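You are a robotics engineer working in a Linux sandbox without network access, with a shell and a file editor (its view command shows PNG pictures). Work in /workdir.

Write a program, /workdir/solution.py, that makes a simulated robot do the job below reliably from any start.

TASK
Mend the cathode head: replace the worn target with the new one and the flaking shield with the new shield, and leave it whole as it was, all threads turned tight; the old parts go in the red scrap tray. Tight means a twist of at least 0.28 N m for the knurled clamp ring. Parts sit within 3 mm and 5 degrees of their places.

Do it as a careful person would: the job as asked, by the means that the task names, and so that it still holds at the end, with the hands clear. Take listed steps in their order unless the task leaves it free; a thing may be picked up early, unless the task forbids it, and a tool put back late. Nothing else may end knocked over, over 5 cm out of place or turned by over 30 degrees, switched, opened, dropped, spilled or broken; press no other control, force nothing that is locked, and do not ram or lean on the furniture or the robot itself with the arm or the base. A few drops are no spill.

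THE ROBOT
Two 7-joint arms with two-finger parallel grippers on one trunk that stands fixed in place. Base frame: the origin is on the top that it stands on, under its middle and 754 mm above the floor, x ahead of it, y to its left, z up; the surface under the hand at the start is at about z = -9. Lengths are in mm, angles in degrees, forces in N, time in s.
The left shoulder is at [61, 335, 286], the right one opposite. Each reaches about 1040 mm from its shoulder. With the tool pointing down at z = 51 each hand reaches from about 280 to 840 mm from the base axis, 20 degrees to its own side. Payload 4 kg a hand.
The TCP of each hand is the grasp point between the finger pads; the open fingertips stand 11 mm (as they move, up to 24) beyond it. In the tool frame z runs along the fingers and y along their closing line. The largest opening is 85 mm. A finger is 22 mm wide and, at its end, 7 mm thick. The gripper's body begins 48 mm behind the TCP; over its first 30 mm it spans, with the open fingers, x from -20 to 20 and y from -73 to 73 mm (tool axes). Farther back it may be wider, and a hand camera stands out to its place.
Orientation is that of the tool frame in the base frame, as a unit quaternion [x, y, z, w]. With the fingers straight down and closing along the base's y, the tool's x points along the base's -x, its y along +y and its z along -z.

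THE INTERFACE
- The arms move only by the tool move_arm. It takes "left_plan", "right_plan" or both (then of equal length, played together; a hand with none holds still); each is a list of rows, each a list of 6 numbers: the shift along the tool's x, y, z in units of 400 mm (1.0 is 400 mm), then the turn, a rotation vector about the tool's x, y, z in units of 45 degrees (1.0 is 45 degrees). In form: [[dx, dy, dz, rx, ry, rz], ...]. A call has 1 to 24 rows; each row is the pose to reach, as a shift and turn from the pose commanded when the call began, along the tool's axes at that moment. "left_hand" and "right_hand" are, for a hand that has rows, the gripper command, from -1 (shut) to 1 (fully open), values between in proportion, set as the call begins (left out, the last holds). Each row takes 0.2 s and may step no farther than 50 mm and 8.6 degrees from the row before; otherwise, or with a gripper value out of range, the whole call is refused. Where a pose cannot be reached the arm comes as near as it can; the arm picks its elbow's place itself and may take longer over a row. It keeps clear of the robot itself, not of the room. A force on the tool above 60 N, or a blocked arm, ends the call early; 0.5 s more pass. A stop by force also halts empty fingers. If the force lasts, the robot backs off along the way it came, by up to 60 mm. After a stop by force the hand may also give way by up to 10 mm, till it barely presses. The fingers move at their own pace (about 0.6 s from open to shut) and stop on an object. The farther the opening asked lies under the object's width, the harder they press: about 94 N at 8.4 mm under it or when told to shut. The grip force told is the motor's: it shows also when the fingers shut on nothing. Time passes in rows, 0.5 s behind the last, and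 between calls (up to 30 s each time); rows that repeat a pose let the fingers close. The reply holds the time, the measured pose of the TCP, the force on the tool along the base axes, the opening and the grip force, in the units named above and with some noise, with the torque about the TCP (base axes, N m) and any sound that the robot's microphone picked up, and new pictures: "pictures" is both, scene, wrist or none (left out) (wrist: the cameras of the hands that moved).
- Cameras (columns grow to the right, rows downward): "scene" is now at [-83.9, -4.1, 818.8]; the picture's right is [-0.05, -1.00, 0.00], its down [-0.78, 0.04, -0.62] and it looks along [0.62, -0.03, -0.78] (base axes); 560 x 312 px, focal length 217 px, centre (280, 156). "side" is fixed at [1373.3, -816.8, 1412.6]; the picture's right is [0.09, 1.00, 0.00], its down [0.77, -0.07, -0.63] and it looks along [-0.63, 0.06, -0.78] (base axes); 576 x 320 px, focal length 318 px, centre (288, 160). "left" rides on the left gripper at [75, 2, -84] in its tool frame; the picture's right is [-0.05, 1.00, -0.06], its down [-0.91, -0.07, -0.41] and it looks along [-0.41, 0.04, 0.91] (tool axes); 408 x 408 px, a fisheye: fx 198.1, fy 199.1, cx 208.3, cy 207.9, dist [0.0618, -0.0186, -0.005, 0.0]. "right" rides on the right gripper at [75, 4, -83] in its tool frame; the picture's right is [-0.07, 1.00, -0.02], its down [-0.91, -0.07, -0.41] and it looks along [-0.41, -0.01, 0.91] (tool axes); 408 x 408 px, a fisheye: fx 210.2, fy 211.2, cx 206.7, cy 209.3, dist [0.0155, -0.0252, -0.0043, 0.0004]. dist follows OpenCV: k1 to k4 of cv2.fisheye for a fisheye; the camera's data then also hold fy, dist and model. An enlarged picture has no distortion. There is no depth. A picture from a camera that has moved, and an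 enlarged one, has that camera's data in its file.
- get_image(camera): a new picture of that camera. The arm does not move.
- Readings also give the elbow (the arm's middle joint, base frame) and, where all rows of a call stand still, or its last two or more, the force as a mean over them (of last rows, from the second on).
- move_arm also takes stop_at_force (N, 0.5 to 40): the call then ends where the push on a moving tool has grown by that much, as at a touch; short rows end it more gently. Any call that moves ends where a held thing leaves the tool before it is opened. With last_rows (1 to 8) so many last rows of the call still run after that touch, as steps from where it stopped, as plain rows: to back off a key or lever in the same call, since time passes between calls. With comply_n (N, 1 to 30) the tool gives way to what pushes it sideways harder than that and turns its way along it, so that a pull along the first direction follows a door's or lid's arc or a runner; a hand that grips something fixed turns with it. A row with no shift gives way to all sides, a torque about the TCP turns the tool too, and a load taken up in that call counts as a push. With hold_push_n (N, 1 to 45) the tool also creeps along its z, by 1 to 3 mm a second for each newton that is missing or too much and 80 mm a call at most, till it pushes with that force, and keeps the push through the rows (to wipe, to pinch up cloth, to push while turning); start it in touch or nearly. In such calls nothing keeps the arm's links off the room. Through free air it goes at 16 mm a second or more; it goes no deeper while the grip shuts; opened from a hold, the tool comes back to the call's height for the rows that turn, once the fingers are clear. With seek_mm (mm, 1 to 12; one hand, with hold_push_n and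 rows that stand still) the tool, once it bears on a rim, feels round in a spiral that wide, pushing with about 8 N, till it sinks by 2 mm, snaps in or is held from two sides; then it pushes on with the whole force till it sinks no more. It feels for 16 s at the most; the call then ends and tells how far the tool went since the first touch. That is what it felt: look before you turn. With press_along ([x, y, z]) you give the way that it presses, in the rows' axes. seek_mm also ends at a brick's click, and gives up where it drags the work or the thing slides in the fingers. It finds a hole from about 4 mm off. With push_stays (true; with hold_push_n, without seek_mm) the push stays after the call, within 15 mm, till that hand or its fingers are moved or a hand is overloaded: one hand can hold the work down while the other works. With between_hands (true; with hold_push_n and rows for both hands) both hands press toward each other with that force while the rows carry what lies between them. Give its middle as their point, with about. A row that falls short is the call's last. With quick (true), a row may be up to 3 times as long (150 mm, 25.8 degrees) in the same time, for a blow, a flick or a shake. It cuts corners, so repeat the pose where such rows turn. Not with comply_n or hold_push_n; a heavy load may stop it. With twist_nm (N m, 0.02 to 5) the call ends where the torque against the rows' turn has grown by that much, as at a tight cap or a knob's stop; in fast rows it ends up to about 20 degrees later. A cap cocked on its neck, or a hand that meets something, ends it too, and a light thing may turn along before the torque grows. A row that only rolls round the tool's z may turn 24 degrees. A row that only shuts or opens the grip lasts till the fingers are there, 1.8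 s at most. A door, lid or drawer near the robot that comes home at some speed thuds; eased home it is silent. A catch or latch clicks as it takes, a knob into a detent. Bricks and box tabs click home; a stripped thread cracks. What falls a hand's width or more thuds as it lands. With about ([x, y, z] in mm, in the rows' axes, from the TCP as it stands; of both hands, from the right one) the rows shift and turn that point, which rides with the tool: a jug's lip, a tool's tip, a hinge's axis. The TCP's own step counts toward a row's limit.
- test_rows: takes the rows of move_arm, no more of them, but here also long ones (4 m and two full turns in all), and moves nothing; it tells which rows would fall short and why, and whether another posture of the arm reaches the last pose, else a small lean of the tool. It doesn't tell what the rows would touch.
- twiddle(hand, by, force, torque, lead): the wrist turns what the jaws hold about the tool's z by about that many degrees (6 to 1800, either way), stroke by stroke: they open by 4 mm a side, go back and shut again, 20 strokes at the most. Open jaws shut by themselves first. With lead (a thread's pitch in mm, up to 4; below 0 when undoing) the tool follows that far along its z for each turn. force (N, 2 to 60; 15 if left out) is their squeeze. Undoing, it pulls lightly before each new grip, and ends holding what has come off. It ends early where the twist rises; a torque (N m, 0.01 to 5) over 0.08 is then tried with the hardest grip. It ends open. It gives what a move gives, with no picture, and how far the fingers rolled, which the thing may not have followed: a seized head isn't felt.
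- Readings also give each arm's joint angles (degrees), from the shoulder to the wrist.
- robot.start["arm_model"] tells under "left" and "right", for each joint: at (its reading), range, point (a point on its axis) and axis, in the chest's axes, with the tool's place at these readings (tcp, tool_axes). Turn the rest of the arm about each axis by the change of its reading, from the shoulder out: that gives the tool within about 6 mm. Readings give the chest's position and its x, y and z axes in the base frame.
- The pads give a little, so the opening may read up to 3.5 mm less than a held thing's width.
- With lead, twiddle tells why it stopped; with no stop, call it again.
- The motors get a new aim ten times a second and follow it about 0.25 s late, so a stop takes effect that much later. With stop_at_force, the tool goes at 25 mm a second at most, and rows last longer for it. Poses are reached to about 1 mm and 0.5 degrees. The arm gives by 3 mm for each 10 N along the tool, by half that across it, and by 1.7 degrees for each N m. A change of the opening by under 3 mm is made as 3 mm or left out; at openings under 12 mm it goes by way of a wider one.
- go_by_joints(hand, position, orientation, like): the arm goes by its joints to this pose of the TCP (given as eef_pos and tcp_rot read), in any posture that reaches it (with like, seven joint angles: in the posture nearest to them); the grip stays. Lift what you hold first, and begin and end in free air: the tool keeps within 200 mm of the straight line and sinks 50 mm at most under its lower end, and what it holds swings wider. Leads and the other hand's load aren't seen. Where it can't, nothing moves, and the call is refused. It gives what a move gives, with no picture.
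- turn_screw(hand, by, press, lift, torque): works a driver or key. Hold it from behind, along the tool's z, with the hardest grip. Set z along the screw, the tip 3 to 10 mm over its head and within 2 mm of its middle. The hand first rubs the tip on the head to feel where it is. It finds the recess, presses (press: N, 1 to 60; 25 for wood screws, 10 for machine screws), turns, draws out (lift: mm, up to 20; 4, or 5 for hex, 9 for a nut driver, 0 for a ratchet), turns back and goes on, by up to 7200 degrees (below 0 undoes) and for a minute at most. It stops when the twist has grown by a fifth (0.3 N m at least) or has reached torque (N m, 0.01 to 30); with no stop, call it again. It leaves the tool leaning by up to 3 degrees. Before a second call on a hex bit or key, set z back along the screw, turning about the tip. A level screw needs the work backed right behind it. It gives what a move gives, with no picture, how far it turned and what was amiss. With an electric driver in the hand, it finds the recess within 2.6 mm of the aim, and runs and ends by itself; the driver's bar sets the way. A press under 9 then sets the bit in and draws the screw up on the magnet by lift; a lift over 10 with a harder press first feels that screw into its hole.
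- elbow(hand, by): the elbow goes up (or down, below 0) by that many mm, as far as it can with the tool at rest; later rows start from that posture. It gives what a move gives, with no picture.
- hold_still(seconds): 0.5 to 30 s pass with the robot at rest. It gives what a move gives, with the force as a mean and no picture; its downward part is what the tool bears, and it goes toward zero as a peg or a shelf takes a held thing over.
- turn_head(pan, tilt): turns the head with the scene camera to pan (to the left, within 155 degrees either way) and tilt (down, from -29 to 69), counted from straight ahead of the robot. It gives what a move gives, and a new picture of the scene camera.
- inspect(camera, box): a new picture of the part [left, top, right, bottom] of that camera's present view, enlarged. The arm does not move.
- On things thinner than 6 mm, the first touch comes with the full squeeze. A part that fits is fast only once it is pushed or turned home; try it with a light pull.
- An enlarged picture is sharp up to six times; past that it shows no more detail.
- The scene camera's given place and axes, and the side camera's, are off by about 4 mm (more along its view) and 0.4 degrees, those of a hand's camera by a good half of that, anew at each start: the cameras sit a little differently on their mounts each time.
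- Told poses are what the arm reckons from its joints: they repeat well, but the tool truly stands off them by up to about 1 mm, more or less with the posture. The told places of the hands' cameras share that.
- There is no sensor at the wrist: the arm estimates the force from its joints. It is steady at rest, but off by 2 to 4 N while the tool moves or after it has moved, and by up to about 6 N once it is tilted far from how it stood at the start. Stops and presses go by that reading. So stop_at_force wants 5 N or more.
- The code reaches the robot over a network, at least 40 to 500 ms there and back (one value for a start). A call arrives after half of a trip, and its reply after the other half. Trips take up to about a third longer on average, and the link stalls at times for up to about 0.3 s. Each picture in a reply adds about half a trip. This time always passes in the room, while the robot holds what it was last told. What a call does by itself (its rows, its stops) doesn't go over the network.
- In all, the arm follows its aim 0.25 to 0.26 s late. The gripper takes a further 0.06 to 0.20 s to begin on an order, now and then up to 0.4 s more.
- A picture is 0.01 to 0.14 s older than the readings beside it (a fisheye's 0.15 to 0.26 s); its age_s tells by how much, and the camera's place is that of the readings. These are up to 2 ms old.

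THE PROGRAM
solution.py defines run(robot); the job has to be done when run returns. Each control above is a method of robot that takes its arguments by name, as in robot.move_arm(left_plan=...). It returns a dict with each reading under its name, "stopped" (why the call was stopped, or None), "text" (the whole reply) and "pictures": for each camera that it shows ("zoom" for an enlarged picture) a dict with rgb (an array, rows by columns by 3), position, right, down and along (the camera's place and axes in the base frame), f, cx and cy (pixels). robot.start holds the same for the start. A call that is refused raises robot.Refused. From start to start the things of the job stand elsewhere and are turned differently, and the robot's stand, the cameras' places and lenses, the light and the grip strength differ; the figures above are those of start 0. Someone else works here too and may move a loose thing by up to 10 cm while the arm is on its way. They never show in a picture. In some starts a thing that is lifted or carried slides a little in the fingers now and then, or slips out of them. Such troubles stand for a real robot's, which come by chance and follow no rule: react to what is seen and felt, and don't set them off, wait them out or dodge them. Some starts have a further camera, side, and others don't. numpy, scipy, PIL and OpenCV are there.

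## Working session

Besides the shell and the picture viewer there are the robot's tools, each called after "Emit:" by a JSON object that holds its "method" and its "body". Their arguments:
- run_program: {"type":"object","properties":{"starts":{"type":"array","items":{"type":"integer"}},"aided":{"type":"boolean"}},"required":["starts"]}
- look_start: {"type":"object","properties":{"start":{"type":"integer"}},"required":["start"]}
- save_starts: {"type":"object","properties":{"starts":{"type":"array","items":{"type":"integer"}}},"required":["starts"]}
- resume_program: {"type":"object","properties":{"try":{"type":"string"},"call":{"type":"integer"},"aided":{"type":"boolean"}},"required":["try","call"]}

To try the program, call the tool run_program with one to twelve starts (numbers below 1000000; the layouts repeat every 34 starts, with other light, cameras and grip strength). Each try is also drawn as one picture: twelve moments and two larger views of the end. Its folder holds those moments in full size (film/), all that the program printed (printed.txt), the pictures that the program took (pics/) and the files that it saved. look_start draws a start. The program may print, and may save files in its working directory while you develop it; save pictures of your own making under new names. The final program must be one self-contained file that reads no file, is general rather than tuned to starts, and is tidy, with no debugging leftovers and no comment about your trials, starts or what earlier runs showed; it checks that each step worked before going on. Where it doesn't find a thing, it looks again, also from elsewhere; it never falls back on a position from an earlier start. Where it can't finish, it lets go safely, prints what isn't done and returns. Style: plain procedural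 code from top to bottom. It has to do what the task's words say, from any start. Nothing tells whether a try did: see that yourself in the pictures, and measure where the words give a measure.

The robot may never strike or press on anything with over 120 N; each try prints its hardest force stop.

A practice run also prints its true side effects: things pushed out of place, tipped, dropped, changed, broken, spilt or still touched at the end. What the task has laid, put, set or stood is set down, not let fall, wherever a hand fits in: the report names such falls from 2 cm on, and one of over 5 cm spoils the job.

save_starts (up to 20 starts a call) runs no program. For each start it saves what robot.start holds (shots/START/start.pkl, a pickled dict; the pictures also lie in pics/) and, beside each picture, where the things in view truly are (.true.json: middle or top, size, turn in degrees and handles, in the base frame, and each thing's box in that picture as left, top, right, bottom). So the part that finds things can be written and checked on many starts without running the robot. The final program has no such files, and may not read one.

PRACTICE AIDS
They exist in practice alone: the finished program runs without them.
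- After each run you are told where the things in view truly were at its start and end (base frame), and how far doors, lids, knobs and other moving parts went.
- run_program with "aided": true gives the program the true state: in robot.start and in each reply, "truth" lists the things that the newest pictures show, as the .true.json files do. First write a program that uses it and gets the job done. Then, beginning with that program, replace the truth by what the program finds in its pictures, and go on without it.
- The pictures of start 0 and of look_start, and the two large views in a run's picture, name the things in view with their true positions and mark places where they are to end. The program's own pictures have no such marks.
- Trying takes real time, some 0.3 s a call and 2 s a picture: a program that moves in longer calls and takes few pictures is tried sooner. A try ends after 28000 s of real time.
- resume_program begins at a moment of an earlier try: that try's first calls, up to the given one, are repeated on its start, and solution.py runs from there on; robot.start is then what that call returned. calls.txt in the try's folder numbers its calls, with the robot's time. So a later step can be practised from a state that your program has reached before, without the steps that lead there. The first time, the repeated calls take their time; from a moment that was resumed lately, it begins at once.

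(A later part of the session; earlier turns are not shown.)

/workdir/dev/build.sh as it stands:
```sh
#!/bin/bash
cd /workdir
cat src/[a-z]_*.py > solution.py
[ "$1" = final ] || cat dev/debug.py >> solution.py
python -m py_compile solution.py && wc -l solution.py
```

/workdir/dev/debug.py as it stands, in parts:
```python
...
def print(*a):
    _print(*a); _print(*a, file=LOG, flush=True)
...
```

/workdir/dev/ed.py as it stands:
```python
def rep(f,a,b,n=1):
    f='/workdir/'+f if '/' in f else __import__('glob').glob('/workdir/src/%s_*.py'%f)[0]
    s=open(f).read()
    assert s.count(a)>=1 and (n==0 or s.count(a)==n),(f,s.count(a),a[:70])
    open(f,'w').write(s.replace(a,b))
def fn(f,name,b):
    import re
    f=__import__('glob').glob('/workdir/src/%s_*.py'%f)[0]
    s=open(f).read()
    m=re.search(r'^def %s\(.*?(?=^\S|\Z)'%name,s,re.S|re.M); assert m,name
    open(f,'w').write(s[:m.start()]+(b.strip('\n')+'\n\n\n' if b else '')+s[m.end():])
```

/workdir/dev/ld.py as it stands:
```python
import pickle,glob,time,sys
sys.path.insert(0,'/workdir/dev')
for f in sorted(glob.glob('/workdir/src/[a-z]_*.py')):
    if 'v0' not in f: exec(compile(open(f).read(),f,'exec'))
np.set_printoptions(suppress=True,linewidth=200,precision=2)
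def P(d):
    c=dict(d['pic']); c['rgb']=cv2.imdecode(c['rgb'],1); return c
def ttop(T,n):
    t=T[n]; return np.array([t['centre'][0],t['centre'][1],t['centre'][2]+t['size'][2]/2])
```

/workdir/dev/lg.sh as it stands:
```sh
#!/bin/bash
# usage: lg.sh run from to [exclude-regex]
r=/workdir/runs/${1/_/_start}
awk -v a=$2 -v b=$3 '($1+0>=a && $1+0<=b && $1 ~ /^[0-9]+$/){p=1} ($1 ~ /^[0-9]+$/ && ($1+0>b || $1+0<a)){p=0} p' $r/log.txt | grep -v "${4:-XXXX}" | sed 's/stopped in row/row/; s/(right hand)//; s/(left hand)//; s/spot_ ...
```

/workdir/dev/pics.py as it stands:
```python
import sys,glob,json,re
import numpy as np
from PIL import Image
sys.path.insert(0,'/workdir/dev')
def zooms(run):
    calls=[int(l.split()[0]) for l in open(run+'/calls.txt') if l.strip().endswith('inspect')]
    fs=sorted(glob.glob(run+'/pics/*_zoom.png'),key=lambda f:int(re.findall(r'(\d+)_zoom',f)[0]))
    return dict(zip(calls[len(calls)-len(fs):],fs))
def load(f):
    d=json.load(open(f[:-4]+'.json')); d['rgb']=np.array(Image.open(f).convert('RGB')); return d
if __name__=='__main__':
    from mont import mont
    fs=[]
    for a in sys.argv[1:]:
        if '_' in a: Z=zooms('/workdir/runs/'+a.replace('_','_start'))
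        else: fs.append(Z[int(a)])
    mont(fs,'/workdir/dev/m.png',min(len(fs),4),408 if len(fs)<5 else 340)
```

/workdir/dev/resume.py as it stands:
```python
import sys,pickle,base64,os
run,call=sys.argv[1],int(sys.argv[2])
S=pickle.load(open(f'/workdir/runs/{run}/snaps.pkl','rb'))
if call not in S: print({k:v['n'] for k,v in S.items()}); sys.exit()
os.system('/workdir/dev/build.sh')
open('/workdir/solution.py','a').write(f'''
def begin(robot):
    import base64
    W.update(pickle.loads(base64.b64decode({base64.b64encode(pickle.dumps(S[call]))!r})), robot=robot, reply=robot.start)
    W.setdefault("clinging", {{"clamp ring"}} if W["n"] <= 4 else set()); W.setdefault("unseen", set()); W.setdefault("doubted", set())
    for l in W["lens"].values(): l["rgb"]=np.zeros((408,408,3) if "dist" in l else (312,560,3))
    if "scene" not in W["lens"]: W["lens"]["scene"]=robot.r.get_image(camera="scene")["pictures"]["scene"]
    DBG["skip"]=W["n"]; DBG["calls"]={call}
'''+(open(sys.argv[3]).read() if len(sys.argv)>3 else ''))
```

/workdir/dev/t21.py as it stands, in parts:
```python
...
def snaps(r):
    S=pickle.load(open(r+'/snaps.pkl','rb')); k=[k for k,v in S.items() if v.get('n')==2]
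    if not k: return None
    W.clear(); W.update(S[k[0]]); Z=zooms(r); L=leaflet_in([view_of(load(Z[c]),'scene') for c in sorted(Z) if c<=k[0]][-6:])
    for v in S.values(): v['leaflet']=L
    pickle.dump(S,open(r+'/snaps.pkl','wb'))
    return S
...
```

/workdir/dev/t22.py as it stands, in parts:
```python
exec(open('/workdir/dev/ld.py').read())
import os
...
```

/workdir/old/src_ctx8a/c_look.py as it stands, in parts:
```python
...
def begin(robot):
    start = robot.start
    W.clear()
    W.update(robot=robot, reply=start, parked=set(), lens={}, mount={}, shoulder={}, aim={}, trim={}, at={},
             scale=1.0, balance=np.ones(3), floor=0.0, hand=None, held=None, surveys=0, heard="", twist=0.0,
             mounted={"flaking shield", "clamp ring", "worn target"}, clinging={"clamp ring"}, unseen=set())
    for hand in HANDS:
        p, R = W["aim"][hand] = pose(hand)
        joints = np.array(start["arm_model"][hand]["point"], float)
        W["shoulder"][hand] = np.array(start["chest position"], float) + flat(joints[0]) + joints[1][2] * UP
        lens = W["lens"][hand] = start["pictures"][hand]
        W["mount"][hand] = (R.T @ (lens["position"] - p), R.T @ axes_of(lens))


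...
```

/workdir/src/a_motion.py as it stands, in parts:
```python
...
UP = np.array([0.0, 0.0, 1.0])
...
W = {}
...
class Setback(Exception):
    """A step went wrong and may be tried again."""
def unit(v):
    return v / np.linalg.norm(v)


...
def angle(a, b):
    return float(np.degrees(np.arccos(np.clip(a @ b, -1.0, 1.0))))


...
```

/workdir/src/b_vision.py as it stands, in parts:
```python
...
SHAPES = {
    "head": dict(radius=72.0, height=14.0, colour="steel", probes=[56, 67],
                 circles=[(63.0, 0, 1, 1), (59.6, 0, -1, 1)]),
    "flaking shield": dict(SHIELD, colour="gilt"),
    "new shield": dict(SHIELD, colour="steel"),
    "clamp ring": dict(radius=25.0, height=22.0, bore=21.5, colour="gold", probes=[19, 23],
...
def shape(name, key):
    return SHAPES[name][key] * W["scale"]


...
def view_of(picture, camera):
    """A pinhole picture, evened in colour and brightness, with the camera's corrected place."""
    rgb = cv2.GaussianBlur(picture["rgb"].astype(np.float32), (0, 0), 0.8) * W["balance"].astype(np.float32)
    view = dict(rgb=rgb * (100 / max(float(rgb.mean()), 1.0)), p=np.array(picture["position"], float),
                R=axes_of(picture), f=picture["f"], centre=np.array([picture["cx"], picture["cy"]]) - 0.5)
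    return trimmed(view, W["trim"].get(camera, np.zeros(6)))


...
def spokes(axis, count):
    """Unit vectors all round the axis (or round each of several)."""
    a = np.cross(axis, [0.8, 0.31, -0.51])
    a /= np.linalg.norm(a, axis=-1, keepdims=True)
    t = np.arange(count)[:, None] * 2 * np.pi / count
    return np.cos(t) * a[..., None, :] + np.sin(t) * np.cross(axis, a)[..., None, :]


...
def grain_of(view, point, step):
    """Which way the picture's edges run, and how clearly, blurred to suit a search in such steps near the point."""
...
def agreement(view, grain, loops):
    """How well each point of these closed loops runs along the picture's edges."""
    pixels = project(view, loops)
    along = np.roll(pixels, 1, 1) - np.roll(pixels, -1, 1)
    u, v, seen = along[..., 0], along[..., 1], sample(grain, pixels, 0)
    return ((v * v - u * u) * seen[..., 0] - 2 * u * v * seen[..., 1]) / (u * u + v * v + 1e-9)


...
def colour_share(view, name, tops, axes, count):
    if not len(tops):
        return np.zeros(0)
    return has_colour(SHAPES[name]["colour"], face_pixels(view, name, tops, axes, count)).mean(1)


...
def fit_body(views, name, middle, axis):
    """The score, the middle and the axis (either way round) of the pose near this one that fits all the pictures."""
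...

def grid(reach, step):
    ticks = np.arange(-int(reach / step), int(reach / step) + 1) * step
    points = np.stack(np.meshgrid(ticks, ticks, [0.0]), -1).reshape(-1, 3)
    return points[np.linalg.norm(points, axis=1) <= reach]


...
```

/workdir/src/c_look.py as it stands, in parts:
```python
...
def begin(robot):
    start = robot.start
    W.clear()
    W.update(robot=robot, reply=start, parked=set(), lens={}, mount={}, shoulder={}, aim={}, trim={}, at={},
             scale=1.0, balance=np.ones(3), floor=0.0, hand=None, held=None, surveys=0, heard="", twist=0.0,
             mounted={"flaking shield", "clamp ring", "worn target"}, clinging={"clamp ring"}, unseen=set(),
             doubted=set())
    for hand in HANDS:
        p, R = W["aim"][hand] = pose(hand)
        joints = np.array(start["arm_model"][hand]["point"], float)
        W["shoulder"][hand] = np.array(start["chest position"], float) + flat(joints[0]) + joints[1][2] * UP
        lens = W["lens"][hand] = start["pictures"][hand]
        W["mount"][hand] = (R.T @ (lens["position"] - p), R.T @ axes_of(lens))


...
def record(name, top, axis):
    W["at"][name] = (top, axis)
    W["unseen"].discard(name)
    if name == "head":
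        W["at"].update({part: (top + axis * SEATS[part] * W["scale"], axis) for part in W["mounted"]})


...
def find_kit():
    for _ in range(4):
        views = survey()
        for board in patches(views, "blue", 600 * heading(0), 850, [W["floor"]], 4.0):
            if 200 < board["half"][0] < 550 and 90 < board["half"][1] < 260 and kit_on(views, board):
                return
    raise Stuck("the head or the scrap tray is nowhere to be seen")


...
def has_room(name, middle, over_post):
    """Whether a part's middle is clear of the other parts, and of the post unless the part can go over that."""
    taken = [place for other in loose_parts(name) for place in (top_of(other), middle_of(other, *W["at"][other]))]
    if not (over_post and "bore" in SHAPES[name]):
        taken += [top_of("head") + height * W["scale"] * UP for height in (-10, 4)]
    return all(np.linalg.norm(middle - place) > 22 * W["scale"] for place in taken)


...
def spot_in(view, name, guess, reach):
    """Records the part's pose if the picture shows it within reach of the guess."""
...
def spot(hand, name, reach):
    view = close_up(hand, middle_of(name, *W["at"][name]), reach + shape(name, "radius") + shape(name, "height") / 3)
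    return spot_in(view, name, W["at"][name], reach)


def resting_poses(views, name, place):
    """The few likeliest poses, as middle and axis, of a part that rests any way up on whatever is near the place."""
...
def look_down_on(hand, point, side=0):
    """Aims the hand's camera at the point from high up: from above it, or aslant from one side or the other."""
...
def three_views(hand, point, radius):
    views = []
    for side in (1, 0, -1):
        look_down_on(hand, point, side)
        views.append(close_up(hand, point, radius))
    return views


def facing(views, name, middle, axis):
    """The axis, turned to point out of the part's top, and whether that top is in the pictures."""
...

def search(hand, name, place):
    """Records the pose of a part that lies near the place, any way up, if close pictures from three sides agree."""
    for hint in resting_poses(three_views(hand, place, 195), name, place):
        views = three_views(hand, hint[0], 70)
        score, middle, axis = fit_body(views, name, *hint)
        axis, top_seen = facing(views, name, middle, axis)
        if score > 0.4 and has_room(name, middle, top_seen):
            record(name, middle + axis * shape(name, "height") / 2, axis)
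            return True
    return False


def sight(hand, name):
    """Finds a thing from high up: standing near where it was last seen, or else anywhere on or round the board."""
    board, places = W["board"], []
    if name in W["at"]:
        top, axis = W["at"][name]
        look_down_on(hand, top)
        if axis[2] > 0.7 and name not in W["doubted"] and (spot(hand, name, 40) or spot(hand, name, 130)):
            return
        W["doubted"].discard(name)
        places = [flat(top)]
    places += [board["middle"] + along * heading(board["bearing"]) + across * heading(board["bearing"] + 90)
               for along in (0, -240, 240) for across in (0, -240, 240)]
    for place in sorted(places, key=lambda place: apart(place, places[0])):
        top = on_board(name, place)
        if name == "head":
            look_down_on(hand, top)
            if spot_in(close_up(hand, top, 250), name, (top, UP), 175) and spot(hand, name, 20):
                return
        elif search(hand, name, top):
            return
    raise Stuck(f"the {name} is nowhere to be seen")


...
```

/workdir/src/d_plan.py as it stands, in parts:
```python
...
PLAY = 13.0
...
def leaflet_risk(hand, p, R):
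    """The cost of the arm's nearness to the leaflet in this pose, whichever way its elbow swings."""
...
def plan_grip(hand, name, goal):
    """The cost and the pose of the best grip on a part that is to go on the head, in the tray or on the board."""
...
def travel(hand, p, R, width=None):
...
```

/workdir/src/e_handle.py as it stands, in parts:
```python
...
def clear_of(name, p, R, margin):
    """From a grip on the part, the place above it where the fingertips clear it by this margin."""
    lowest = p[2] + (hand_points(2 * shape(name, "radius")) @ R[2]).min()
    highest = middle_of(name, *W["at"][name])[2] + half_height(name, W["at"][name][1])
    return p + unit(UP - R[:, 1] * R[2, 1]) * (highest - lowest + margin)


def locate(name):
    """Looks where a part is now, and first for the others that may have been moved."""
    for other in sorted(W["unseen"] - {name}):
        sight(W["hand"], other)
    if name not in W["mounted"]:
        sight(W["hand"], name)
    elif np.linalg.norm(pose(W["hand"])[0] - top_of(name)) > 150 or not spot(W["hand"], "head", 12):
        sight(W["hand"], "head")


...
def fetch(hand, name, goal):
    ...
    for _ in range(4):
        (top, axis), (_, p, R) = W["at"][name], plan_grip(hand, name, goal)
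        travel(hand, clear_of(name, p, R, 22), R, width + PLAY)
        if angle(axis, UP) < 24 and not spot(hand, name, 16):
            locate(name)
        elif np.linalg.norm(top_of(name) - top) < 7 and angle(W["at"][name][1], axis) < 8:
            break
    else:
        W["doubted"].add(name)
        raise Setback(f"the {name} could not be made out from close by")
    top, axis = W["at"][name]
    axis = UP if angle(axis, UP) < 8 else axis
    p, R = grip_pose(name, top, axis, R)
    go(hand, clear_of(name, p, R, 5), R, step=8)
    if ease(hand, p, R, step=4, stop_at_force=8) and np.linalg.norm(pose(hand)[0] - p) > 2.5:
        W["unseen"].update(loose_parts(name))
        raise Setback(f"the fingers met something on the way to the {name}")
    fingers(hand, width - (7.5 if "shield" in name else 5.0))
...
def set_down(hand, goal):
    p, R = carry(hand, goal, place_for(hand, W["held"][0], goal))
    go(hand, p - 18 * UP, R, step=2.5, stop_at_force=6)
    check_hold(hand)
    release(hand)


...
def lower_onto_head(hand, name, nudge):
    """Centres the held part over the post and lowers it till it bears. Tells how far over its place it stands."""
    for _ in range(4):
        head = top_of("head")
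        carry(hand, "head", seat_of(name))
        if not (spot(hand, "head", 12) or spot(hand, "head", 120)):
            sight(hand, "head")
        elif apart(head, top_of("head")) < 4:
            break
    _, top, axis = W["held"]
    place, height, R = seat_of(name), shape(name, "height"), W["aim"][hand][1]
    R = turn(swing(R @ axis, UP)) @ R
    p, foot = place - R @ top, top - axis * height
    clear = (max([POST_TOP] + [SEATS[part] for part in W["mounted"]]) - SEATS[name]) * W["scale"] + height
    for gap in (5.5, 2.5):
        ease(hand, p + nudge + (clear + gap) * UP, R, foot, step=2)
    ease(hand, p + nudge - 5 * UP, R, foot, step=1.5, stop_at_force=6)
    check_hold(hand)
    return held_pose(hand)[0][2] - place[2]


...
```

```bash
cd /workdir && cat > dev/t23.py <<'E'
exec(open('/workdir/dev/ld.py').read())
import re
from pics import zooms,load
for run in sys.argv[1:]:
  run='runs/'+run.replace('_','_start')
  S=pickle.load(open(run+'/snaps.pkl','rb')); W.update(S[max(S)]); Z=zooms(run)
  for l in open(run+'/log.txt'):
    m=re.search(r'^ *(\d+).*search (\w+) (\w+ \w+) .* -> True \((.*?),\[(.*?)\],\[(.*?)\]\).*tilt (\d+) yaw (\S+)',l)
    if not m: continue
    vs=[view_of(load(Z[c]),m[2]) for c in sorted(Z) if c<=int(m[1])][-3:]; name=m[3]; mid=np.array(m[5].split(),float); ax=unit(np.array(m[6].split(),float))
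    out='%s %s T%s/%s %s'%(m[1],name[-6:],m[7],m[8][:-2],ax.round(1))
    for v in vs:
        c=ax@unit(v['p']-mid); n=ax*np.sign(c); face=mid+n*shape(name,'height')/2; g=grain_of(v,mid,2.0)
        ag=lambda r:agreement(v,g,(face+spokes(n,48)*r*W['scale'])[None]).mean()
        out+=' | %+.2f col %.1f in %.2f bore %.2f'%(c,colour_share(v,name,face[None],n[None],24)[0],ag(SHAPES[name]['circles'][0][0]),ag(SHAPES[name].get('bore',10)))
    W['at'][name]=(mid,UP)
    print(out,'=>%+d'%round(facing(vs,name,mid,ax)[0]@ax))
E
python dev/t23.py 040_88 041_88;  W=175 dev/lg.sh 041_88 400 900 "still_there\|_hand\|> sight\|> rel\|resting\|plan_grip\| head \[\|> set_d\|> move_p\|search\|130 ->\|seat_e\|hold_push\|twist" | head -70
```

```text
182 p ring T90/-93 [ 1. -0. -0.] | -0.08 col 0.6 in 0.73 bore 0.73 | +0.08 col 0.9 in 0.81 bore 0.79 | -0.62 col 1.0 in 0.85 bore 0.54 =>-1
219 target T90/140 [ 0.6  0.8 -0. ] | +0.48 col 0.0 in 0.69 bore 0.02 | -0.00 col 0.0 in 0.70 bore 0.92 | -0.55 col 1.0 in 0.75 bore 0.02 =>-1
267 p ring T180/4 [-0.  0.  1.] | +0.76 col 0.6 in 0.12 bore 0.84 | +1.00 col 1.0 in 0.89 bore 0.83 | +0.75 col 0.7 in 0.02 bore 0.92 =>+1
287 p ring T180/4 [-0.  0.  1.] | +0.75 col 0.6 in 0.17 bore 0.77 | +1.00 col 1.0 in 0.93 bore 0.86 | +0.75 col 0.7 in -0.01 bore 0.93 =>-1
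393 shield T90/-87 [-1.  -0.1 -0. ] | +0.02 col 0.9 in 0.91 bore 0.85 | -0.08 col 0.7 in 0.91 bore 0.88 | +0.65 col 0.6 in 0.88 bore 0.61 =>-1
408 p ring T90/103 [-1.  -0.2  0. ] | -0.09 col 0.4 in 0.66 bore 0.67 | -0.06 col 0.4 in 0.84 bore 0.83 | +0.67 col 0.7 in 0.04 bore 0.60 =>-1
438 shield T90/-87 [-1.  -0.1  0. ] | +0.02 col 0.8 in 0.93 bore 0.88 | -0.07 col 1.0 in 0.91 bore 0.87 | +0.66 col 0.5 in 0.91 bore 0.63 =>-1
473 shield T90/-87 [-1.  -0.1 -0. ] | +0.02 col 0.8 in 0.91 bore 0.85 | -0.07 col 0.8 in 0.93 bore 0.88 | +0.66 col 0.7 in 0.88 bore 0.57 =>-1
536 shield T90/-87 [-1. -0. -0.] | +0.03 col 0.9 in 0.93 bore 0.84 | -0.07 col 1.0 in 0.92 bore 0.88 | +0.66 col 0.5 in 0.92 bore 0.62 =>-1
566 shield T180/165 [0. 0. 1.] | +0.74 col 0.9 in 0.39 bore 0.89 | +1.00 col 1.0 in 0.83 bore 0.95 | +0.72 col 0.9 in 0.25 bore 0.96 =>+1
601 shield T180/165 [0. 0. 1.] | +0.74 col 0.9 in 0.41 bore 0.87 | +1.00 col 1.0 in 0.81 bore 0.95 | +0.73 col 0.9 in 0.23 bore 0.97 =>+1
614 shield T180/165 [0. 0. 1.] | +0.74 col 0.9 in 0.36 bore 0.90 | +1.00 col 1.0 in 0.83 bore 0.95 | +0.74 col 0.9 in 0.20 bore 0.97 =>+1
639 shield T180/165 [-0. -0.  1.] | +0.74 col 0.9 in 0.35 bore 0.91 | +1.00 col 1.0 in 0.82 bore 0.95 | +0.74 col 0.9 in 0.21 bore 0.97 =>-1
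668 shield T180/179 [-0.  0.  1.] | +0.74 col 0.9 in 0.33 bore 0.93 | +1.00 col 1.0 in 0.83 bore 0.95 | +0.74 col 0.9 in 0.21 bore 0.97 =>-1
725 shield T90/-4 [-0.1 -1.   0. ] | -0.65 col 0.4 in 0.80 bore 0.58 | +0.06 col 0.4 in 0.96 bore 0.81 | +0.29 col 0.8 in 0.48 bore 0.73 =>+1
 408 971 > fetch left clamp ring board
 411 981 move {'stop_at_f': '8'} [570.8, 11.8, 39.0] R(az13,lean26.7) F [-1.4, 1.7, 0.5] T 0.09 w 59.5 g 0.0 
 414 987 measure_hold left -> True (clamp ring,[5.68 -0.4 8.83],[0.89 -0. -0.46]) q [0.86] w 46.4
 418 993 measure_hold left -> True (clamp ring,[5.56 0.13 8.58],[0.89 -0. -0.45]) q [0.78] w 46.4
 419 993 move {'stop_at_f': '6'} [562.5, -30.1, 34.8] R(az-36,lean44.9) F [-0.1, -0.3, 4.7] T -0.06 w 46.4 g 21.1 
 420 999 move {'stop_at_f': '6'} [562.2, -29.8, 34.5] R(az-36,lean45.2) F [0.2, 0.0, 3.7] T -0.12 w 46.4 g 21.5 row 3 : FORCE
 440 1074 clamp ring [570.25 -35.73 32.4 ] 40 -> True [565.62 -30.36 24.74] tilt 0.2 q [1.0] TRUE [565.0, -31.0] [5.0, 26.0] tilt 0 yaw 73.0
 440 1074 > fetch left clamp ring head
 442 1080 clamp ring [565.62 -30.36 24.74] 16 -> True [565.1 -31.18 26.8 ] tilt 0.2 q [1.0] TRUE [565.0, -31.0] [5.0, 26.0] tilt 0 yaw 73.0
 444 1081 move {'stop_at_f': '8'} [565.8, -30.8, 33.2] R(az-35,lean0.3) F [-0.4, 1.7, 0.4] T 0.01 w 60.1 g 0.1 
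 447 1086 measure_hold left -> True (clamp ring,[-0.72 0.07 6.66],[-0. 0.01 -1. ]) q [0.92] w 46.4
 451 1091 measure_hold left -> True (clamp ring,[-0.69 -0.18 6.76],[-0. 0.01 -1. ]) q [0.91] w 46.4
 455 1094 move {'stop_at_f': '6'} [697.6, 37.1, 66.7] R(az-25,lean0.3) F [-1.4, 1.8, 1.2] T 0.04 w 46.4 g 21.2 row 12 : FORCE
 455 1097 lower_onto_head left clamp ring [0. 0. 0.] -> 3.07 
 458 1100 > tighten_ring
 479 1172 move {'stop_at_f': '8'} [697.3, 36.8, 68.1] R(az-24,lean0.2) F [-0.5, 0.8, 1.6] T 0.0 w 60.1 g 0.1 
 520 1285 wring left 10.74 -> 0.53 
 521 1286 > mount new shield 4.00
 536 1351 > fetch left new shield board
 539 1360 move {'stop_at_f': '8'} [474.4, 78.0, 39.5] R(az3,lean28.0) F [0.0, 1.7, 0.9] T 0.18 w 67.6 g 0.0 
 542 1367 measure_hold left -> True (new shield,[2.13 -0.28 10.1 ],[0.86 -0.02 -0.51]) q [0.55] w 54.3
 544 1372 measure_hold left -> True (new shield,[2.85 0.11 -2.11],[0.27 -0.01 -0.96]) q [0.65] w 54.3
 546 1376 measure_hold left -> True (new shield,[5.52 -0.12 -1.99],[0.36 0.01 -0.93]) q [0.65] w 54.3
 548 1378 measure_hold left -> False (new shield,[5.52 -0.12 -1.99],[0.36 0.01 -0.93]) q [] w 54.3
 549 1378 move {'stop_at_f': '6'} [550.3, 0.5, 54.0] R(az-34,lean21.1) F [0.2, 1.0, 1.5] T 0.02 w 54.3 g 32.0 row 7 : FORCE
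 553 1387 new shield [554.06 -1.86 57.85] 40 -> False TRUE [529.0, 23.0] [5.0, 47.0] tilt 180 yaw 165.0
 566 1438 > fetch left new shield head
 568 1445 new shield [530.67 23.11 48.57] 16 -> False TRUE [529.0, 23.0] [5.0, 47.0] tilt 180 yaw 165.0
 571 1449 new shield [530.67 23.11 48.57] 40 -> False TRUE [529.0, 23.0] [5.0, 47.0] tilt 180 yaw 165.0
 574 1454 new shield [531.06 20.87 46.55] 16 -> False TRUE [529.0, 23.0] [5.0, 47.0] tilt 180 yaw 165.0
 576 1458 new shield [531.06 20.87 46.55] 40 -> True [530.47 23.1 50.44] tilt 3.6 q [0.65] TRUE [529.0, 23.0] [5.0, 47.0] tilt 180 yaw 165.0
 578 1463 new shield [530.47 23.1 50.44] 16 -> False TRUE [529.0, 23.0] [5.0, 47.0] tilt 180 yaw 165.0
 581 1467 new shield [530.47 23.1 50.44] 40 -> True [530.07 23.2 51.35] tilt 1.5 q [0.66] TRUE [529.0, 23.0] [5.0, 47.0] tilt 180 yaw 165.0
 583 1472 new shield [530.07 23.2 51.35] 16 -> False TRUE [529.0, 23.0] [5.0, 47.0] tilt 180 yaw 165.0
 586 1476 new shield [530.07 23.2 51.35] 40 -> False TRUE [529.0, 23.0] [5.0, 47.0] tilt 180 yaw 165.0
Trying again: the new shield could not be made out from close by
 601 1537 > mount new shield 4.00
 614 1592 > fetch left new shield head
 616 1599 new shield [530.27 22.87 48.16] 16 -> False TRUE [529.0, 23.0] [5.0, 47.0] tilt 180 yaw 165.0
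 619 1603 new shield [530.27 22.87 48.16] 40 -> False TRUE [529.0, 23.0] [5.0, 47.0] tilt 180 yaw 165.0
 622 1608 new shield [530.86 20.85 46.62] 16 -> False TRUE [529.0, 23.0] [5.0, 47.0] tilt 180 yaw 165.0
 624 1612 new shield [530.86 20.85 46.62] 40 -> False TRUE [529.0, 23.0] [5.0, 47.0] tilt 180 yaw 165.0
 642 1679 move {'stop_at_f': '8'} [532.2, 19.1, 43.5] R(az-63,lean33.0) F [0.7, 1.7, 1.5] T 0.3 w 68.4 g 0.1 
 645 1685 measure_hold left -> False (new shield,[16.56 0. 34.21],[0.55 -0. 0.84]) q [] w 54.3
 646 1685 move {} [557.0, 21.1, 72.1] R(az-50,lean28.4) F [0.1, 1.4, -1.2] T 0.06 w 47.6 g 0.1 row 4 : the held thing left the tool; the commanded pose is now the measured one
Trying again: the new shield is not in the fingers
 647 1688 > mount new shield 4.00
 650 1692 new shield [565.12 26.22 48.7 ] 40 -> True [562.34 32.57 39.87] tilt 20.7 q [0.56] TRUE [559.0, 32.0] [5.0, 47.0] tilt 180 yaw 179.0
 650 1692 > fetch left new shield head
 652 1697 new shield [562.34 32.57 39.87] 16 -> False TRUE [559.0, 32.0] [5.0, 47.0] tilt 180 yaw 179.0
 655 1702 new shield [562.34 32.57 39.87] 40 -> False TRUE [559.0, 32.0] [5.0, 47.0] tilt 180 yaw 179.0
 671 1759 move {'stop_at_f': '8'} [553.0, 33.2, 41.0] R(az-1,lean57.0) F [2.3, -0.3, 3.1] T 0.0 w 68.4 g 0.0 
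 674 1765 measure_hold left -> False (new shield,[-25.24 0. 25.29],[-0.84 0. 0.55]) q [] w 54.9
 677 1771 measure_hold left -> False (new shield,[-25.24 0. 25.29],[-0.84 0. 0.55]) q [] w 54.9
 681 1779 move {'stop_at_f': '6'} [693.8, 30.9, 95.5] R(az-38,lean76.1) F [2.2, 2.7, 3.5] T 0.09 w 54.9 g 35.0 row 5 : FORCE
 681 1780 lower_onto_head left new shield [0. 0. 0.] -> 29.38 
 683 1785 measure_hold left -> False (new shield,[-25.24 0. 25.29],[-0.84 0. 0.55]) q [] w 54.9
 687 1793 move {'stop_at_f': '6'} [694.8, 30.0, 95.6] R(az-37,lean75.5) F [2.3, 1.0, 4.0] T 0.23 w 54.9 g 34.4 row 4 : FORCE
 687 1794 lower_onto_head left new shield [0. 0. 0.] -> 28.72 
 689 1799 measure_hold left -> False (new shield,[-25.24 0. 25.29],[-0.84 0. 0.55]) q [] w 54.9
 693 1807 move {'stop_at_f': '6'} [694.9, 26.5, 96.4] R(az-37,lean75.9) F [0.1, 3.0, 4.3] T 0.04 w 54.9 g 35.4 row 4 : FORCE
 693 1809 lower_onto_head left new shield [0.9 0. 0. ] -> 29.97 
 695 1813 measure_hold left -> False (new shield,[-25.24 0. 25.29],[-0.84 0. 0.55]) q [] w 54.9
 699 1821 move {'stop_at_f': '6'} [694.0, 26.0, 97.0] R(az-37,lean75.6) F [-0.1, 2.8, 2.1] T 0.05 w 54.9 g 35.2 row 3 : FORCE
 699 1822 lower_onto_head left new shield [-0.45 0.78 0. ] -> 30.21 
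 701 1827 measure_hold left -> False (new shield,[-25.24 0. 25.29],[-0.84 0. 0.55]) q [] w 54.9
 705 1835 move {'stop_at_f': '6'} [694.1, 24.6, 97.5] R(az-35,lean75.1) F [0.0, 1.9, 4.3] T 0.09 w 54.9 g 34.6 row 4 : FORCE
 705 1837 lower_onto_head left new shield [-0.45 -0.78 0. ] -> 29.91 
 707 1841 measure_hold left -> False (new shield,[-25.24 0. 25.29],[-0.84 0. 0.55]) q [] w 54.9
 708 1841 move {'stop_at_f': '6'} [553.6, -17.2, 39.4] R(az-94,lean33.1) F [-0.6, 0.8, 1.9] T 0.15 w 54.9 g 34.5 row 13 : FORCE
```

```bash
cd /workdir && python - <<'E'
exec(open('dev/ed.py').read())
fn('c','facing','')
rep('b','''def grid(''','''def top_side(views, name, middle, axis):
    """The axis, turned to point out of the part's top: a foot shows the bore, or else lacks the top's colour."""
    evidence = 1e-6
    for view in views:
        facing = axis @ unit(view["p"] - middle)
        face = middle + axis * np.sign(facing) * shape(name, "height") / 2
        if "bore" in SHAPES[name]:
            radii = np.array([SHAPES[name]["circles"][0][0], SHAPES[name]["bore"]])[:, None, None] * W["scale"]
            lip, bore = agreement(view, grain_of(view, face, 2.0), face + radii * spokes(axis, 48)).mean(1)
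            evidence += facing * (lip - bore)
        else:
            evidence += facing * (colour_share(view, name, face[None], axis[None], 24)[0] - 0.5)
    return axis * np.sign(evidence)


def grid(''')
fn('c','search','''
def search(hand, name, place):
    """Records the pose of a part that lies near the place, any way up, if close pictures from three sides agree."""
    for hint in resting_poses(three_views(hand, place, 195), name, place):
        views = three_views(hand, hint[0], 70)
        score, middle, axis = fit_body(views, name, *hint)
        axis = top_side(views, name, middle, axis)
        top = middle + axis * shape(name, "height") / 2
        if score > 0.4 and has_room(name, middle, False):
            record(name, top, axis)
            return True
        if score > 0.4 and spot_in(views[-1], name, (middle + UP * shape(name, "height") / 2, UP), 10):
            return True
    return False
''')
rep('c','for side in (1, 0, -1):\n        look_down_on(hand, point, side)','for side in (1, -1, 0):\n        look_down_on(hand, point, side)')
rep('c','if axis[2] > 0.7 and name not in W["doubted"] and (spot(hand, name, 40) or spot(hand, name, 130)):\n            return\n        W["doubted"].discard(name)\n','if axis[2] > 0.7 and not doubted and (spot(hand, name, 40) or spot(hand, name, 130)):\n            return\n')
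rep('c','def sight(hand, name):','def sight(hand, name, doubted=False):')
rep('c',''', unseen=set(),
             doubted=set())''',', unseen=set())')
rep('dev/resume.py','; W.setdefault("doubted", set())','')
rep('e','def locate(name):','def locate(name, doubted=False):')
rep('e','''    if name not in W["mounted"]:
        sight(W["hand"], name)''','''    if name not in W["mounted"]:
        sight(W["hand"], name, doubted)''')
rep('e','''    for _ in range(4):
        (top, axis), (_, p, R) = W["at"][name], plan_grip(hand, name, goal)
        travel(hand, clear_of(name, p, R, 22), R, width + PLAY)
        if angle(axis, UP) < 24 and not spot(hand, name, 16):
            locate(name)
''','''    for attempt in range(5):
        (top, axis), (_, p, R) = W["at"][name], plan_grip(hand, name, goal)
        if goal == "head" and angle(axis, UP) > 45:
            raise Setback(f"the {name} does not stand upright")
        travel(hand, clear_of(name, p, R, 22), R, width + PLAY)
        if angle(axis, UP) < 24 and not spot(hand, name, 16):
            locate(name, attempt > 0)
''')
rep('e','''        W["doubted"].add(name)
''','')
rep('e','''    p, foot = place - R @ top, top - axis * height
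''','''    p, foot = place - R @ top, top - axis * height
    if angle(R[:, 2], -UP) > 62 or leaflet_risk(hand, p, R) > 90:
        set_down(hand, "board")
        raise Setback(f"the {name} sits too askew in the fingers")
''')
rep('dev/t23.py','facing(vs,name,mid,ax)[0]','top_side(vs,name,mid,ax)')
E
python dev/t23.py 040_88 041_88 | sed 's/|.*=>/=>/' | tr '\n' ';'; python dev/resume.py 037_start83 -1;python dev/resume.py 037_start80 -1
```

```text
182 p ring T90/-93 [ 1. -0. -0.] =>-1;219 target T90/140 [ 0.6  0.8 -0. ] =>-1;267 p ring T180/4 [-0.  0.  1.] =>-1;287 p ring T180/4 [-0.  0.  1.] =>-1;393 shield T90/-87 [-1.  -0.1 -0. ] =>+1;408 p ring T90/103 [-1.  -0.2  0. ] =>-1;438 shield T90/-87 [-1.  -0.1  0. ] =>+1;473 shield T90/-87 [-1.  -0.1 -0. ] =>+1;536 shield T90/-87 [-1. -0. -0.] =>+1;566 shield T180/165 [0. 0. 1.] =>-1;601 shield T180/165 [0. 0. 1.] =>-1;614 shield T180/165 [0. 0. 1.] =>-1;639 shield T180/165 [-0. -0.  1.] =>-1;668 shield T180/179 [-0.  0.  1.] =>-1;725 shield T90/-4 [-0.1 -1.   0. ] =>-1;{0: 1, 11: 2, 26: 3, 67: 4, 119: 5, 146: 6, 167: 7, 186: 8, 227: 9, 246: 10, 257: 11, 261: 12}
{0: 1, 11: 2, 26: 3, 56: 4, 114: 5, 145: 6, 166: 7, 185: 8, 226: 9, 245: 10, 255: 11, 260: 12}
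```

```bash
cd /workdir && (cat dev/x_flip.py; echo 'FLIPS=["new target","new target","clamp ring","new shield","new shield"]') > dev/x.py; python dev/resume.py 037_start83 146 dev/x.py
```

```text
1593 solution.py
```

Emit:
{"method": "resume_program", "body": {"try": "037_start83", "call": 146, "aided": true}}

```text
start 83: the program ran to its end; ended at 2002 s after 623 calls; force stops 0; side effects: none; picture: runs/042_start83/film.png
truly, at the start (base frame, mm): cathode head middle [306.0, -240.0, 26.0], turned -95.0 degrees; new target middle [308.0, -109.0, 10.0], turned -138.0 degrees; knurled clamp ring middle [306.0, -240.0, 48.0], turned 27.0 degrees; new shield middle [225.0, -124.0, 27.0], turned 157.0 degrees; worn target middle [306.0, -240.0, 50.0], turned -95.0 degrees; flaking shield middle [306.0, -240.0, 42.0], turned -95.0 degrees; scrap tray top [321.0, -411.0, 8.0], turned -80.0 degrees; red scrap tray middle [321.0, -411.0, 14.0], turned -80.0 degrees; sputter head kit board middle [358.0, -213.0, 0.0], turned -89.0 degrees; sputter leaflet middle [621.0, -214.0, 125.0], turned -88.0 degrees
truly, at the end (base frame, mm): cathode head middle [305.0, -241.0, 26.0], turned -94.0 degrees; new target middle [305.0, -241.0, 50.0], turned 91.0 degrees; knurled clamp ring middle [305.0, -241.0, 48.0], turned -14.0 degrees; new shield middle [305.0, -241.0, 42.0], turned 123.0 degrees; worn target middle [291.0, -371.0, 14.0], turned -155.0 degrees; flaking shield middle [338.0, -444.0, 31.0], turned -139.0 degrees; scrap tray top [322.0, -411.0, 8.0], turned -80.0 degrees
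Trying again: the new target is not in the fingers
Trying again: the new shield is not in the fingers
Trying again: the new shield does not stand upright
The new parts are on and the old ones in the tray. The clamp ring bore 0.63 N m.
```

```bash
cd /workdir; cp -r src old/src_ctx8b; W=165 dev/lg.sh 042_83 0 900 "still_there\|_han\|> sight\|> rel\|resting\|plan_grip\| head \[\|> set_d\|> move_p\|130 ->\|seat_e\|hold_push\|twist\|FLIP \|stop_at" | sed 's/search \(\w*\) \(\w* \w*\) \[[^]]*\] -> True (\([0-9.]*\),[^)]*)/SEARCH \2 \3/; s/measure_hold right/mh/' | head -90
```

```text
 148 275 new target [308.47 -108.12 19.49] 40 -> True [308.48 -108.2 19.01] tilt 0.1 q [1.0] TRUE [308.0, -109.0] [4.0, 15.0] tilt 0 yaw -138.0
 150 280 new target [308.48 -108.2 19.01] 16 -> True [309.05 -107.52 17.9 ] tilt 0.1 q [1.0] TRUE [308.0, -109.0] [4.0, 15.0] tilt 0 yaw -138.0
 157 296 FLIPPED new target ([322.6 -86.37 25.76],[-0.06 -1. 0.01])
 171 347 new target [306.91 -239.76 47.87] 10 -> False TRUE [326.0, -79.0] [3.0, 44.0] tilt 90 yaw 176.0
 177 354 SEARCH new target 0.81[325.87 -79.2 21.03][-0.06 -1. -0.01] q [] TRUE [326.0, -79.0
 185 374 FLIPPED new target ([323.91 -81.54 3.87],[-0. 0.01 -1. ])
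 188 380 clamp ring [416.15 -129.19 28.97] 40 -> True [417.24 -128.69 26.51] tilt 0.6 q [1.0] TRUE [417.0, -129.0] [4.0, 27.0] tilt 0 yaw 12.0
 190 385 clamp ring [417.24 -128.69 26.51] 16 -> True [417.6 -128.28 28.66] tilt 0.1 q [0.98] TRUE [417.0, -129.0] [4.0, 27.0] tilt 0 yaw 12.0
 197 404 FLIPPED clamp ring ([408.58 -127.21 30.92],[-0.96 0.27 -0. ])
 200 411 new shield [225.18 -123.83 50.89] 40 -> True [225.11 -124.54 51.87] tilt 0.4 q [0.83] TRUE [225.0, -124.0] [4.0, 50.0] tilt 0 yaw 157.0
 207 444 new shield [225.11 -124.54 51.87] 16 -> True [225.69 -123.43 52.46] tilt 0.1 q [0.75] TRUE [225.0, -124.0] [4.0, 50.0] tilt 0 yaw 157.0
 214 463 FLIPPED new shield ([387.83 -19.84 35.63],[-0.99 -0.11 -0. ])
 231 533 SEARCH new shield 0.61[413.81 -19.5 34.56][-0.99 -0.11 0. ] q [0.75] TRUE [413.
 239 556 FLIPPED new shield ([410.59 -16.59 5.14],[-0.01 -0. -1. ])
 239 556 > mount new target 1.00
 242 561 new target [323.91 -81.54 18.45] 40 -> False TRUE [325.0, -84.0] [4.0, 15.0] tilt 180 yaw 110.0
 258 619 SEARCH new target 0.93[325.39 -84.23 8.64][0. 0. -1.] q [] TRUE [325.0, -84.0] [4.0,
 258 619 > fetch right new target board
Trying again: the new target is not in the fingers
 263 630 > mount new target 1.00
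 266 635 new target [326.08 -84.43 18.45] 40 -> False TRUE [311.0, -11.0] [4.0, 15.0] tilt 180 yaw 108.0
 279 677 SEARCH new target 0.93[310.54 -11.4 9.61][0. -0. -1.] q [] TRUE [311.0, -11.0] [4.0, 1
 279 677 > fetch right new target board
 285 689 mh -> False (new target,[9.09 -0. 26.25],[0.54 -0.01 0.84]) q [] w 38.4
 291 696 mh -> False (new target,[9.09 -0. 26.25],[0.54 -0.01 0.84]) q [] w 38.4
 297 710 clamp ring [408.58 -127.21 29.62] 40 -> False TRUE [422.0, -130.0] [-1.0, 60.0] tilt 90 yaw -105.0
 310 750 SEARCH clamp ring 0.76[422.61 -129.12 30.28][0.97 -0.25 0. ] q [] TRUE [422.0
 312 753 new shield [410.59 -16.59 52.98] 40 -> True [412.2 -13.97 48.15] tilt 22.3 q [0.57] TRUE [411.0, -17.0] [4.0, 50.0] tilt 180 yaw 90.0
 325 795 new target [306.21 -239.92 46.87] 10 -> False TRUE [299.0, -90.0] [1.0, 46.0] tilt 90 yaw -177.0
 331 802 SEARCH new target 0.77[299.6 -89.91 24.17][-0.05 1. 0. ] q [] TRUE [299.0, -90.0]
 331 802 > fetch right new target board
 337 816 mh -> True (new target,[-5.82 0.22 14.7 ],[0.83 0.01 -0.56]) q [0.95] w 38.4
 344 825 mh -> True (new target,[-5.73 0.44 14.95],[0.82 0.01 -0.57]) q [0.97] w 38.4
 363 885 SEARCH clamp ring 0.75[422.42 -129.09 30.75][-0.97 0.26 0. ] q [0.97] TRUE [4
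 365 888 new shield [412.2 -13.97 48.15] 40 -> False TRUE [411.0, -17.0] [4.0, 50.0] tilt 180 yaw 90.0
 382 954 SEARCH new shield 0.65[411.87 -17.33 28.34][0.01 -0. -1. ] q [0.73] TRUE [411.0, -
 384 956 new target [336.32 -96.07 80.88] 40 -> False TRUE [339.0, -95.0] [4.0, 15.0] tilt 0 yaw 96.0
 397 996 SEARCH new target 0.95[339.31 -95.79 13.23][-0. -0. 1.] q [0.72] TRUE [339.0, -95.0
 397 996 > fetch right new target head
 399 1002 new target [339.3 -95.8 18.82] 16 -> True [338.71 -95.49 18.55] tilt 0.1 q [1.0] TRUE [339.0, -95.0] [4.0, 15.0] tilt 0 yaw 96.0
 404 1007 mh -> True (new target,[-0.69 0.37 15.31],[0.01 -0. -1. ]) q [0.94] w 38.4
 410 1012 mh -> True (new target,[-0.61 0.32 15.52],[0.01 -0. -1. ]) q [0.87] w 38.4
 414 1017 lower_onto_head right new target [0. 0. 0.] -> -0.66 
 417 1021 > mount clamp ring 5.00
 434 1088 SEARCH new shield 0.64[412.51 -16.69 28.87][0.01 -0.04 -1. ] q [1.0] TRUE [411
 447 1130 SEARCH clamp ring 0.75[422. -129.64 28.23][0.96 -0.27 -0.03] q [1.0] TRUE [42
 447 1130 > fetch right clamp ring board
 453 1145 mh -> True (clamp ring,[-3.51 0.57 9.92],[0.68 0.11 -0.73]) q [0.57] w 50.4
 457 1152 mh -> True (clamp ring,[-12.42 0.33 20.21],[0.88 0.01 -0.48]) q [0.68] w 50.4
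 459 1155 mh -> True (clamp ring,[-12.91 0.58 20.4 ],[0.87 -0.01 -0.49]) q [0.71] w 50.4
 480 1231 SEARCH new shield 0.65[412.13 -16.5 28.31][0.01 -0. -1. ] q [0.71] TRUE [411.0, -
 482 1234 clamp ring [329.3 -90.67 92.09] 40 -> False TRUE [332.0, -90.0] [4.0, 27.0] tilt 180 yaw -175.0
 495 1275 SEARCH clamp ring 0.92[332.55 -89.01 16.96][-0. 0. -1.] q [] TRUE [332.0, -90.0] [4.
 495 1275 > fetch right clamp ring board
 501 1289 mh -> False (clamp ring,[8.6 0. 24.46],[0.54 0. 0.84]) q [] w 50.4
 503 1296 mh -> False (clamp ring,[8.6 0. 24.46],[0.54 0. 0.84]) q [] w 50.4
 519 1344 SEARCH clamp ring 0.76[327.59 -100.63 30.3 ][1. 0.01 -0. ] q [] TRUE [327.0, -
 519 1344 > fetch right clamp ring board
 525 1358 mh -> True (clamp ring,[2.42 -0.02 6.49],[0.85 -0.01 -0.53]) q [0.84] w 50.4
 530 1365 mh -> True (clamp ring,[0.58 0.23 10.09],[0.8 -0.01 -0.6 ]) q [0.87] w 50.1
 532 1368 mh -> True (clamp ring,[1.19 0.49 9.46],[0.81 -0.01 -0.59]) q [0.88] w 50.1
 554 1448 SEARCH new shield 0.65[411.5 -17.2 29.26][0. -0.04 -1. ] q [0.88] TRUE [411.0, -17
 556 1451 clamp ring [329.44 -90.04 28.62] 40 -> True [329.89 -86.97 25.99] tilt 0.2 q [1.0] TRUE [329.0, -87.0] [4.0, 27.0] tilt 0 yaw -174.0
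 556 1451 > fetch right clamp ring head
 558 1456 clamp ring [329.89 -86.97 25.99] 16 -> True [329.12 -87.41 29.11] tilt 0.2 q [1.0] TRUE [329.0, -87.0] [4.0, 27.0] tilt 0 yaw -174.0
 563 1462 mh -> True (clamp ring,[0.15 0.11 4.64],[0. -0. -1.]) q [0.93] w 50.7
 567 1468 mh -> True (clamp ring,[0.69 0.18 4.16],[-0. -0. -1.]) q [0.92] w 50.7
 571 1474 lower_onto_head right clamp ring [0. 0. 0.] -> 3.34 
 574 1478 > tighten_ring
 591 1546 SEARCH new shield 0.64[412.47 -16.62 29.33][-0. -0.03 -1. ] q [0.93] TRUE [411.0, -
 632 1638 wring right 13.50 -> 0.63 
 633 1640 > mount new shield 4.00
 650 1709 SEARCH new shield 0.66[412. -16.69 28.62][-0. -0.04 -1. ] q [0.92] TRUE [412.0, -17
 650 1709 > fetch right new shield board
 656 1723 mh -> False (new shield,[-28.48 -0. 23.75],[-0.86 -0. 0.51]) q [] w 59.9
 657 1723 move {} [419.6, -70.7, 78.7] R(az51,lean21.1) F [-1.2, -1.2, -0.6] T -0.04 w 52.1 g 0.0 row 9 : the held thing left the tool; the commanded pose is now the
Trying again: the new shield is not in the fingers
 658 1727 > mount new shield 4.00
 661 1731 new shield [400.22 -83.29 52.98] 40 -> True [377.01 -55.14 55.65] tilt 1.2 q [0.61] TRUE [377.0, -55.0] [4.0, 50.0] tilt 180 yaw 81.0
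 661 1731 > fetch right new shield head
 663 1736 new shield [377.01 -55.14 55.65] 16 -> False TRUE [377.0, -55.0] [4.0, 50.0] tilt 180 yaw 81.0
 666 1740 new shield [377.01 -55.14 55.65] 40 -> False TRUE [377.0, -55.0] [4.0, 50.0] tilt 180 yaw 81.0
 679 1779 SEARCH new shield 0.83[376.88 -54.11 30.46][-0. 0.01 -1. ] q [0.72] TRUE [377.0,
Trying again: the new shield does not stand upright
 679 1779 > mount new shield 4.00
 694 1834 SEARCH new shield 0.83[377.07 -55.01 28.79][0. 0. -1.] q [0.72] TRUE [377.0, -55.0
 694 1834 > fetch right new shield board
 700 1853 mh -> False (new shield,[-29.42 0. 24.37],[-0.83 -0. 0.55]) q [] w 59.6
 702 1858 mh -> False (new shield,[-29.42 0. 24.37],[-0.83 -0. 0.55]) q [] w 59.6
 718 1909 SEARCH new shield 0.74[414.14 -128.87 31.06][-0.87 -0.48 -0. ] q [] TRUE [
```

```bash
cd /workdir && W=175 dev/lg.sh 042_83 337 348 "plan_grip"; W=175 dev/lg.sh 042_83 453 463 "plan_grip"; python dev/t23.py 042_83 | grep -v "target\|shield T180"; python dev/pics.py 042_83 $(python - <<'E'
import sys; sys.path.insert(0,'/workdir/dev')
from pics import zooms
Z=sorted(zooms('/workdir/runs/042_start83'))
print(*[c for c in Z if c<=310][-3:],*[c for c in Z if c<=519][-3:], 661, 312)
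E
)
```

```text
 337 816 measure_hold right -> True (new target,[-5.82 0.22 14.7 ],[0.83 0.01 -0.56]) q [0.95] w 38.4
 337 816 > set_down right board
 339 816 still_there right clamp ring -> False q [] [433.41 -131.96 30.29] TRUE [422.0, -130.0] [-1.0, 60.0] tilt 90 yaw -105.0
 341 816 still_there right new shield -> False q [] [412.2 -13.97 48.15] TRUE [411.0, -17.0] [4.0, 50.0] tilt 180 yaw 90.0
 344 825 measure_hold right -> True (new target,[-5.73 0.44 14.95],[0.82 0.01 -0.57]) q [0.97] w 38.4
 345 825 move {'stop_at_f': '6'} [327.8, -93.7, 94.3] R(az1,lean53.4) F [-2.4, -1.5, -3.1] T 0.04 w 38.4 g 22.2 
 346 826 move {'stop_at_f': '6'} [327.9, -93.7, 94.3] R(az1,lean53.4) F [-2.5, -1.6, -3.1] T 0.04 w 38.4 g 21.9 
 346 827 > release right
 347 827 move {'right_han': '0.14'} [327.9, -93.7, 94.3] R(az1,lean53.4) F [-2.4, -1.6, -1.9] T 0.05 w 48.7 g 0.0 
 348 830 > sight right clamp ring
 453 1145 measure_hold right -> True (clamp ring,[-3.51 0.57 9.92],[0.68 0.11 -0.73]) q [0.57] w 50.4
 453 1145 > set_down right board
 455 1145 still_there right new shield -> False q [] [412.65 -17.64 6.04] TRUE [411.0, -17.0] [4.0, 50.0] tilt 180 yaw 90.0
 457 1152 measure_hold right -> True (clamp ring,[-12.42 0.33 20.21],[0.88 0.01 -0.48]) q [0.68] w 50.4
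 459 1155 measure_hold right -> True (clamp ring,[-12.91 0.58 20.4 ],[0.87 -0.01 -0.49]) q [0.71] w 50.4
 460 1155 move {'stop_at_f': '6'} [321.3, -88.8, 114.8] R(az-2,lean51.9) F [-1.4, -3.1, -2.5] T 0.24 w 50.4 g 18.7 
 461 1157 move {'stop_at_f': '6'} [321.3, -88.8, 114.8] R(az-2,lean51.9) F [-1.5, -3.1, -2.6] T 0.23 w 50.4 g 18.8 
 461 1158 > release right
 462 1158 move {'right_han': '0.43'} [321.3, -88.8, 114.8] R(az-2,lean51.9) F [-1.1, -3.1, -1.5] T 0.22 w 60.8 g 0.0 
 463 1161 > sight right new shield
231 shield T90/96 [-1.  -0.1  0. ] | +0.60 col 0.0 in 0.84 bore 0.58 | +0.03 col 0.7 in 0.91 bore 0.84 | -0.07 col 0.9 in 0.90 bore 0.74 =>+1
310 p ring T90/-105 [ 1.  -0.2  0. ] | +0.01 col 0.4 in 0.88 bore 0.87 | +0.08 col 0.5 in 0.76 bore 0.75 | +0.06 col 0.3 in 0.87 bore 0.84 =>+1
363 p ring T90/-105 [-1.   0.3  0. ] | -0.04 col 0.1 in 0.92 bore 0.90 | -0.15 col 0.6 in 0.63 bore 0.71 | -0.06 col 0.3 in 0.87 bore 0.83 =>+1
447 p ring T90/-105 [ 1.  -0.3 -0. ] | -0.02 col 0.6 in 0.87 bore 0.85 | +0.05 col 0.9 in 0.78 bore 0.78 | +0.03 col 0.6 in 0.94 bore 0.87 =>+1
495 p ring T180/-175 [ 0. -0.  1.] | +0.89 col 0.8 in 0.06 bore 0.92 | +0.91 col 0.8 in 0.11 bore 0.92 | +1.00 col 1.0 in 0.89 bore 0.84 =>-1
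519 p ring T90/90 [-1. -0.  0.] | -0.07 col 0.1 in 0.72 bore 0.76 | -0.20 col 0.1 in 0.71 bore 0.67 | -0.06 col 0.1 in 0.80 bore 0.79 =>-1
718 shield T90/119 [-0.9 -0.5 -0. ] | -0.29 col 0.9 in 0.36 bore 0.82 | -0.32 col 0.9 in 0.33 bore 0.79 | -0.08 col 0.9 in 0.88 bore 0.77 =>+1
```

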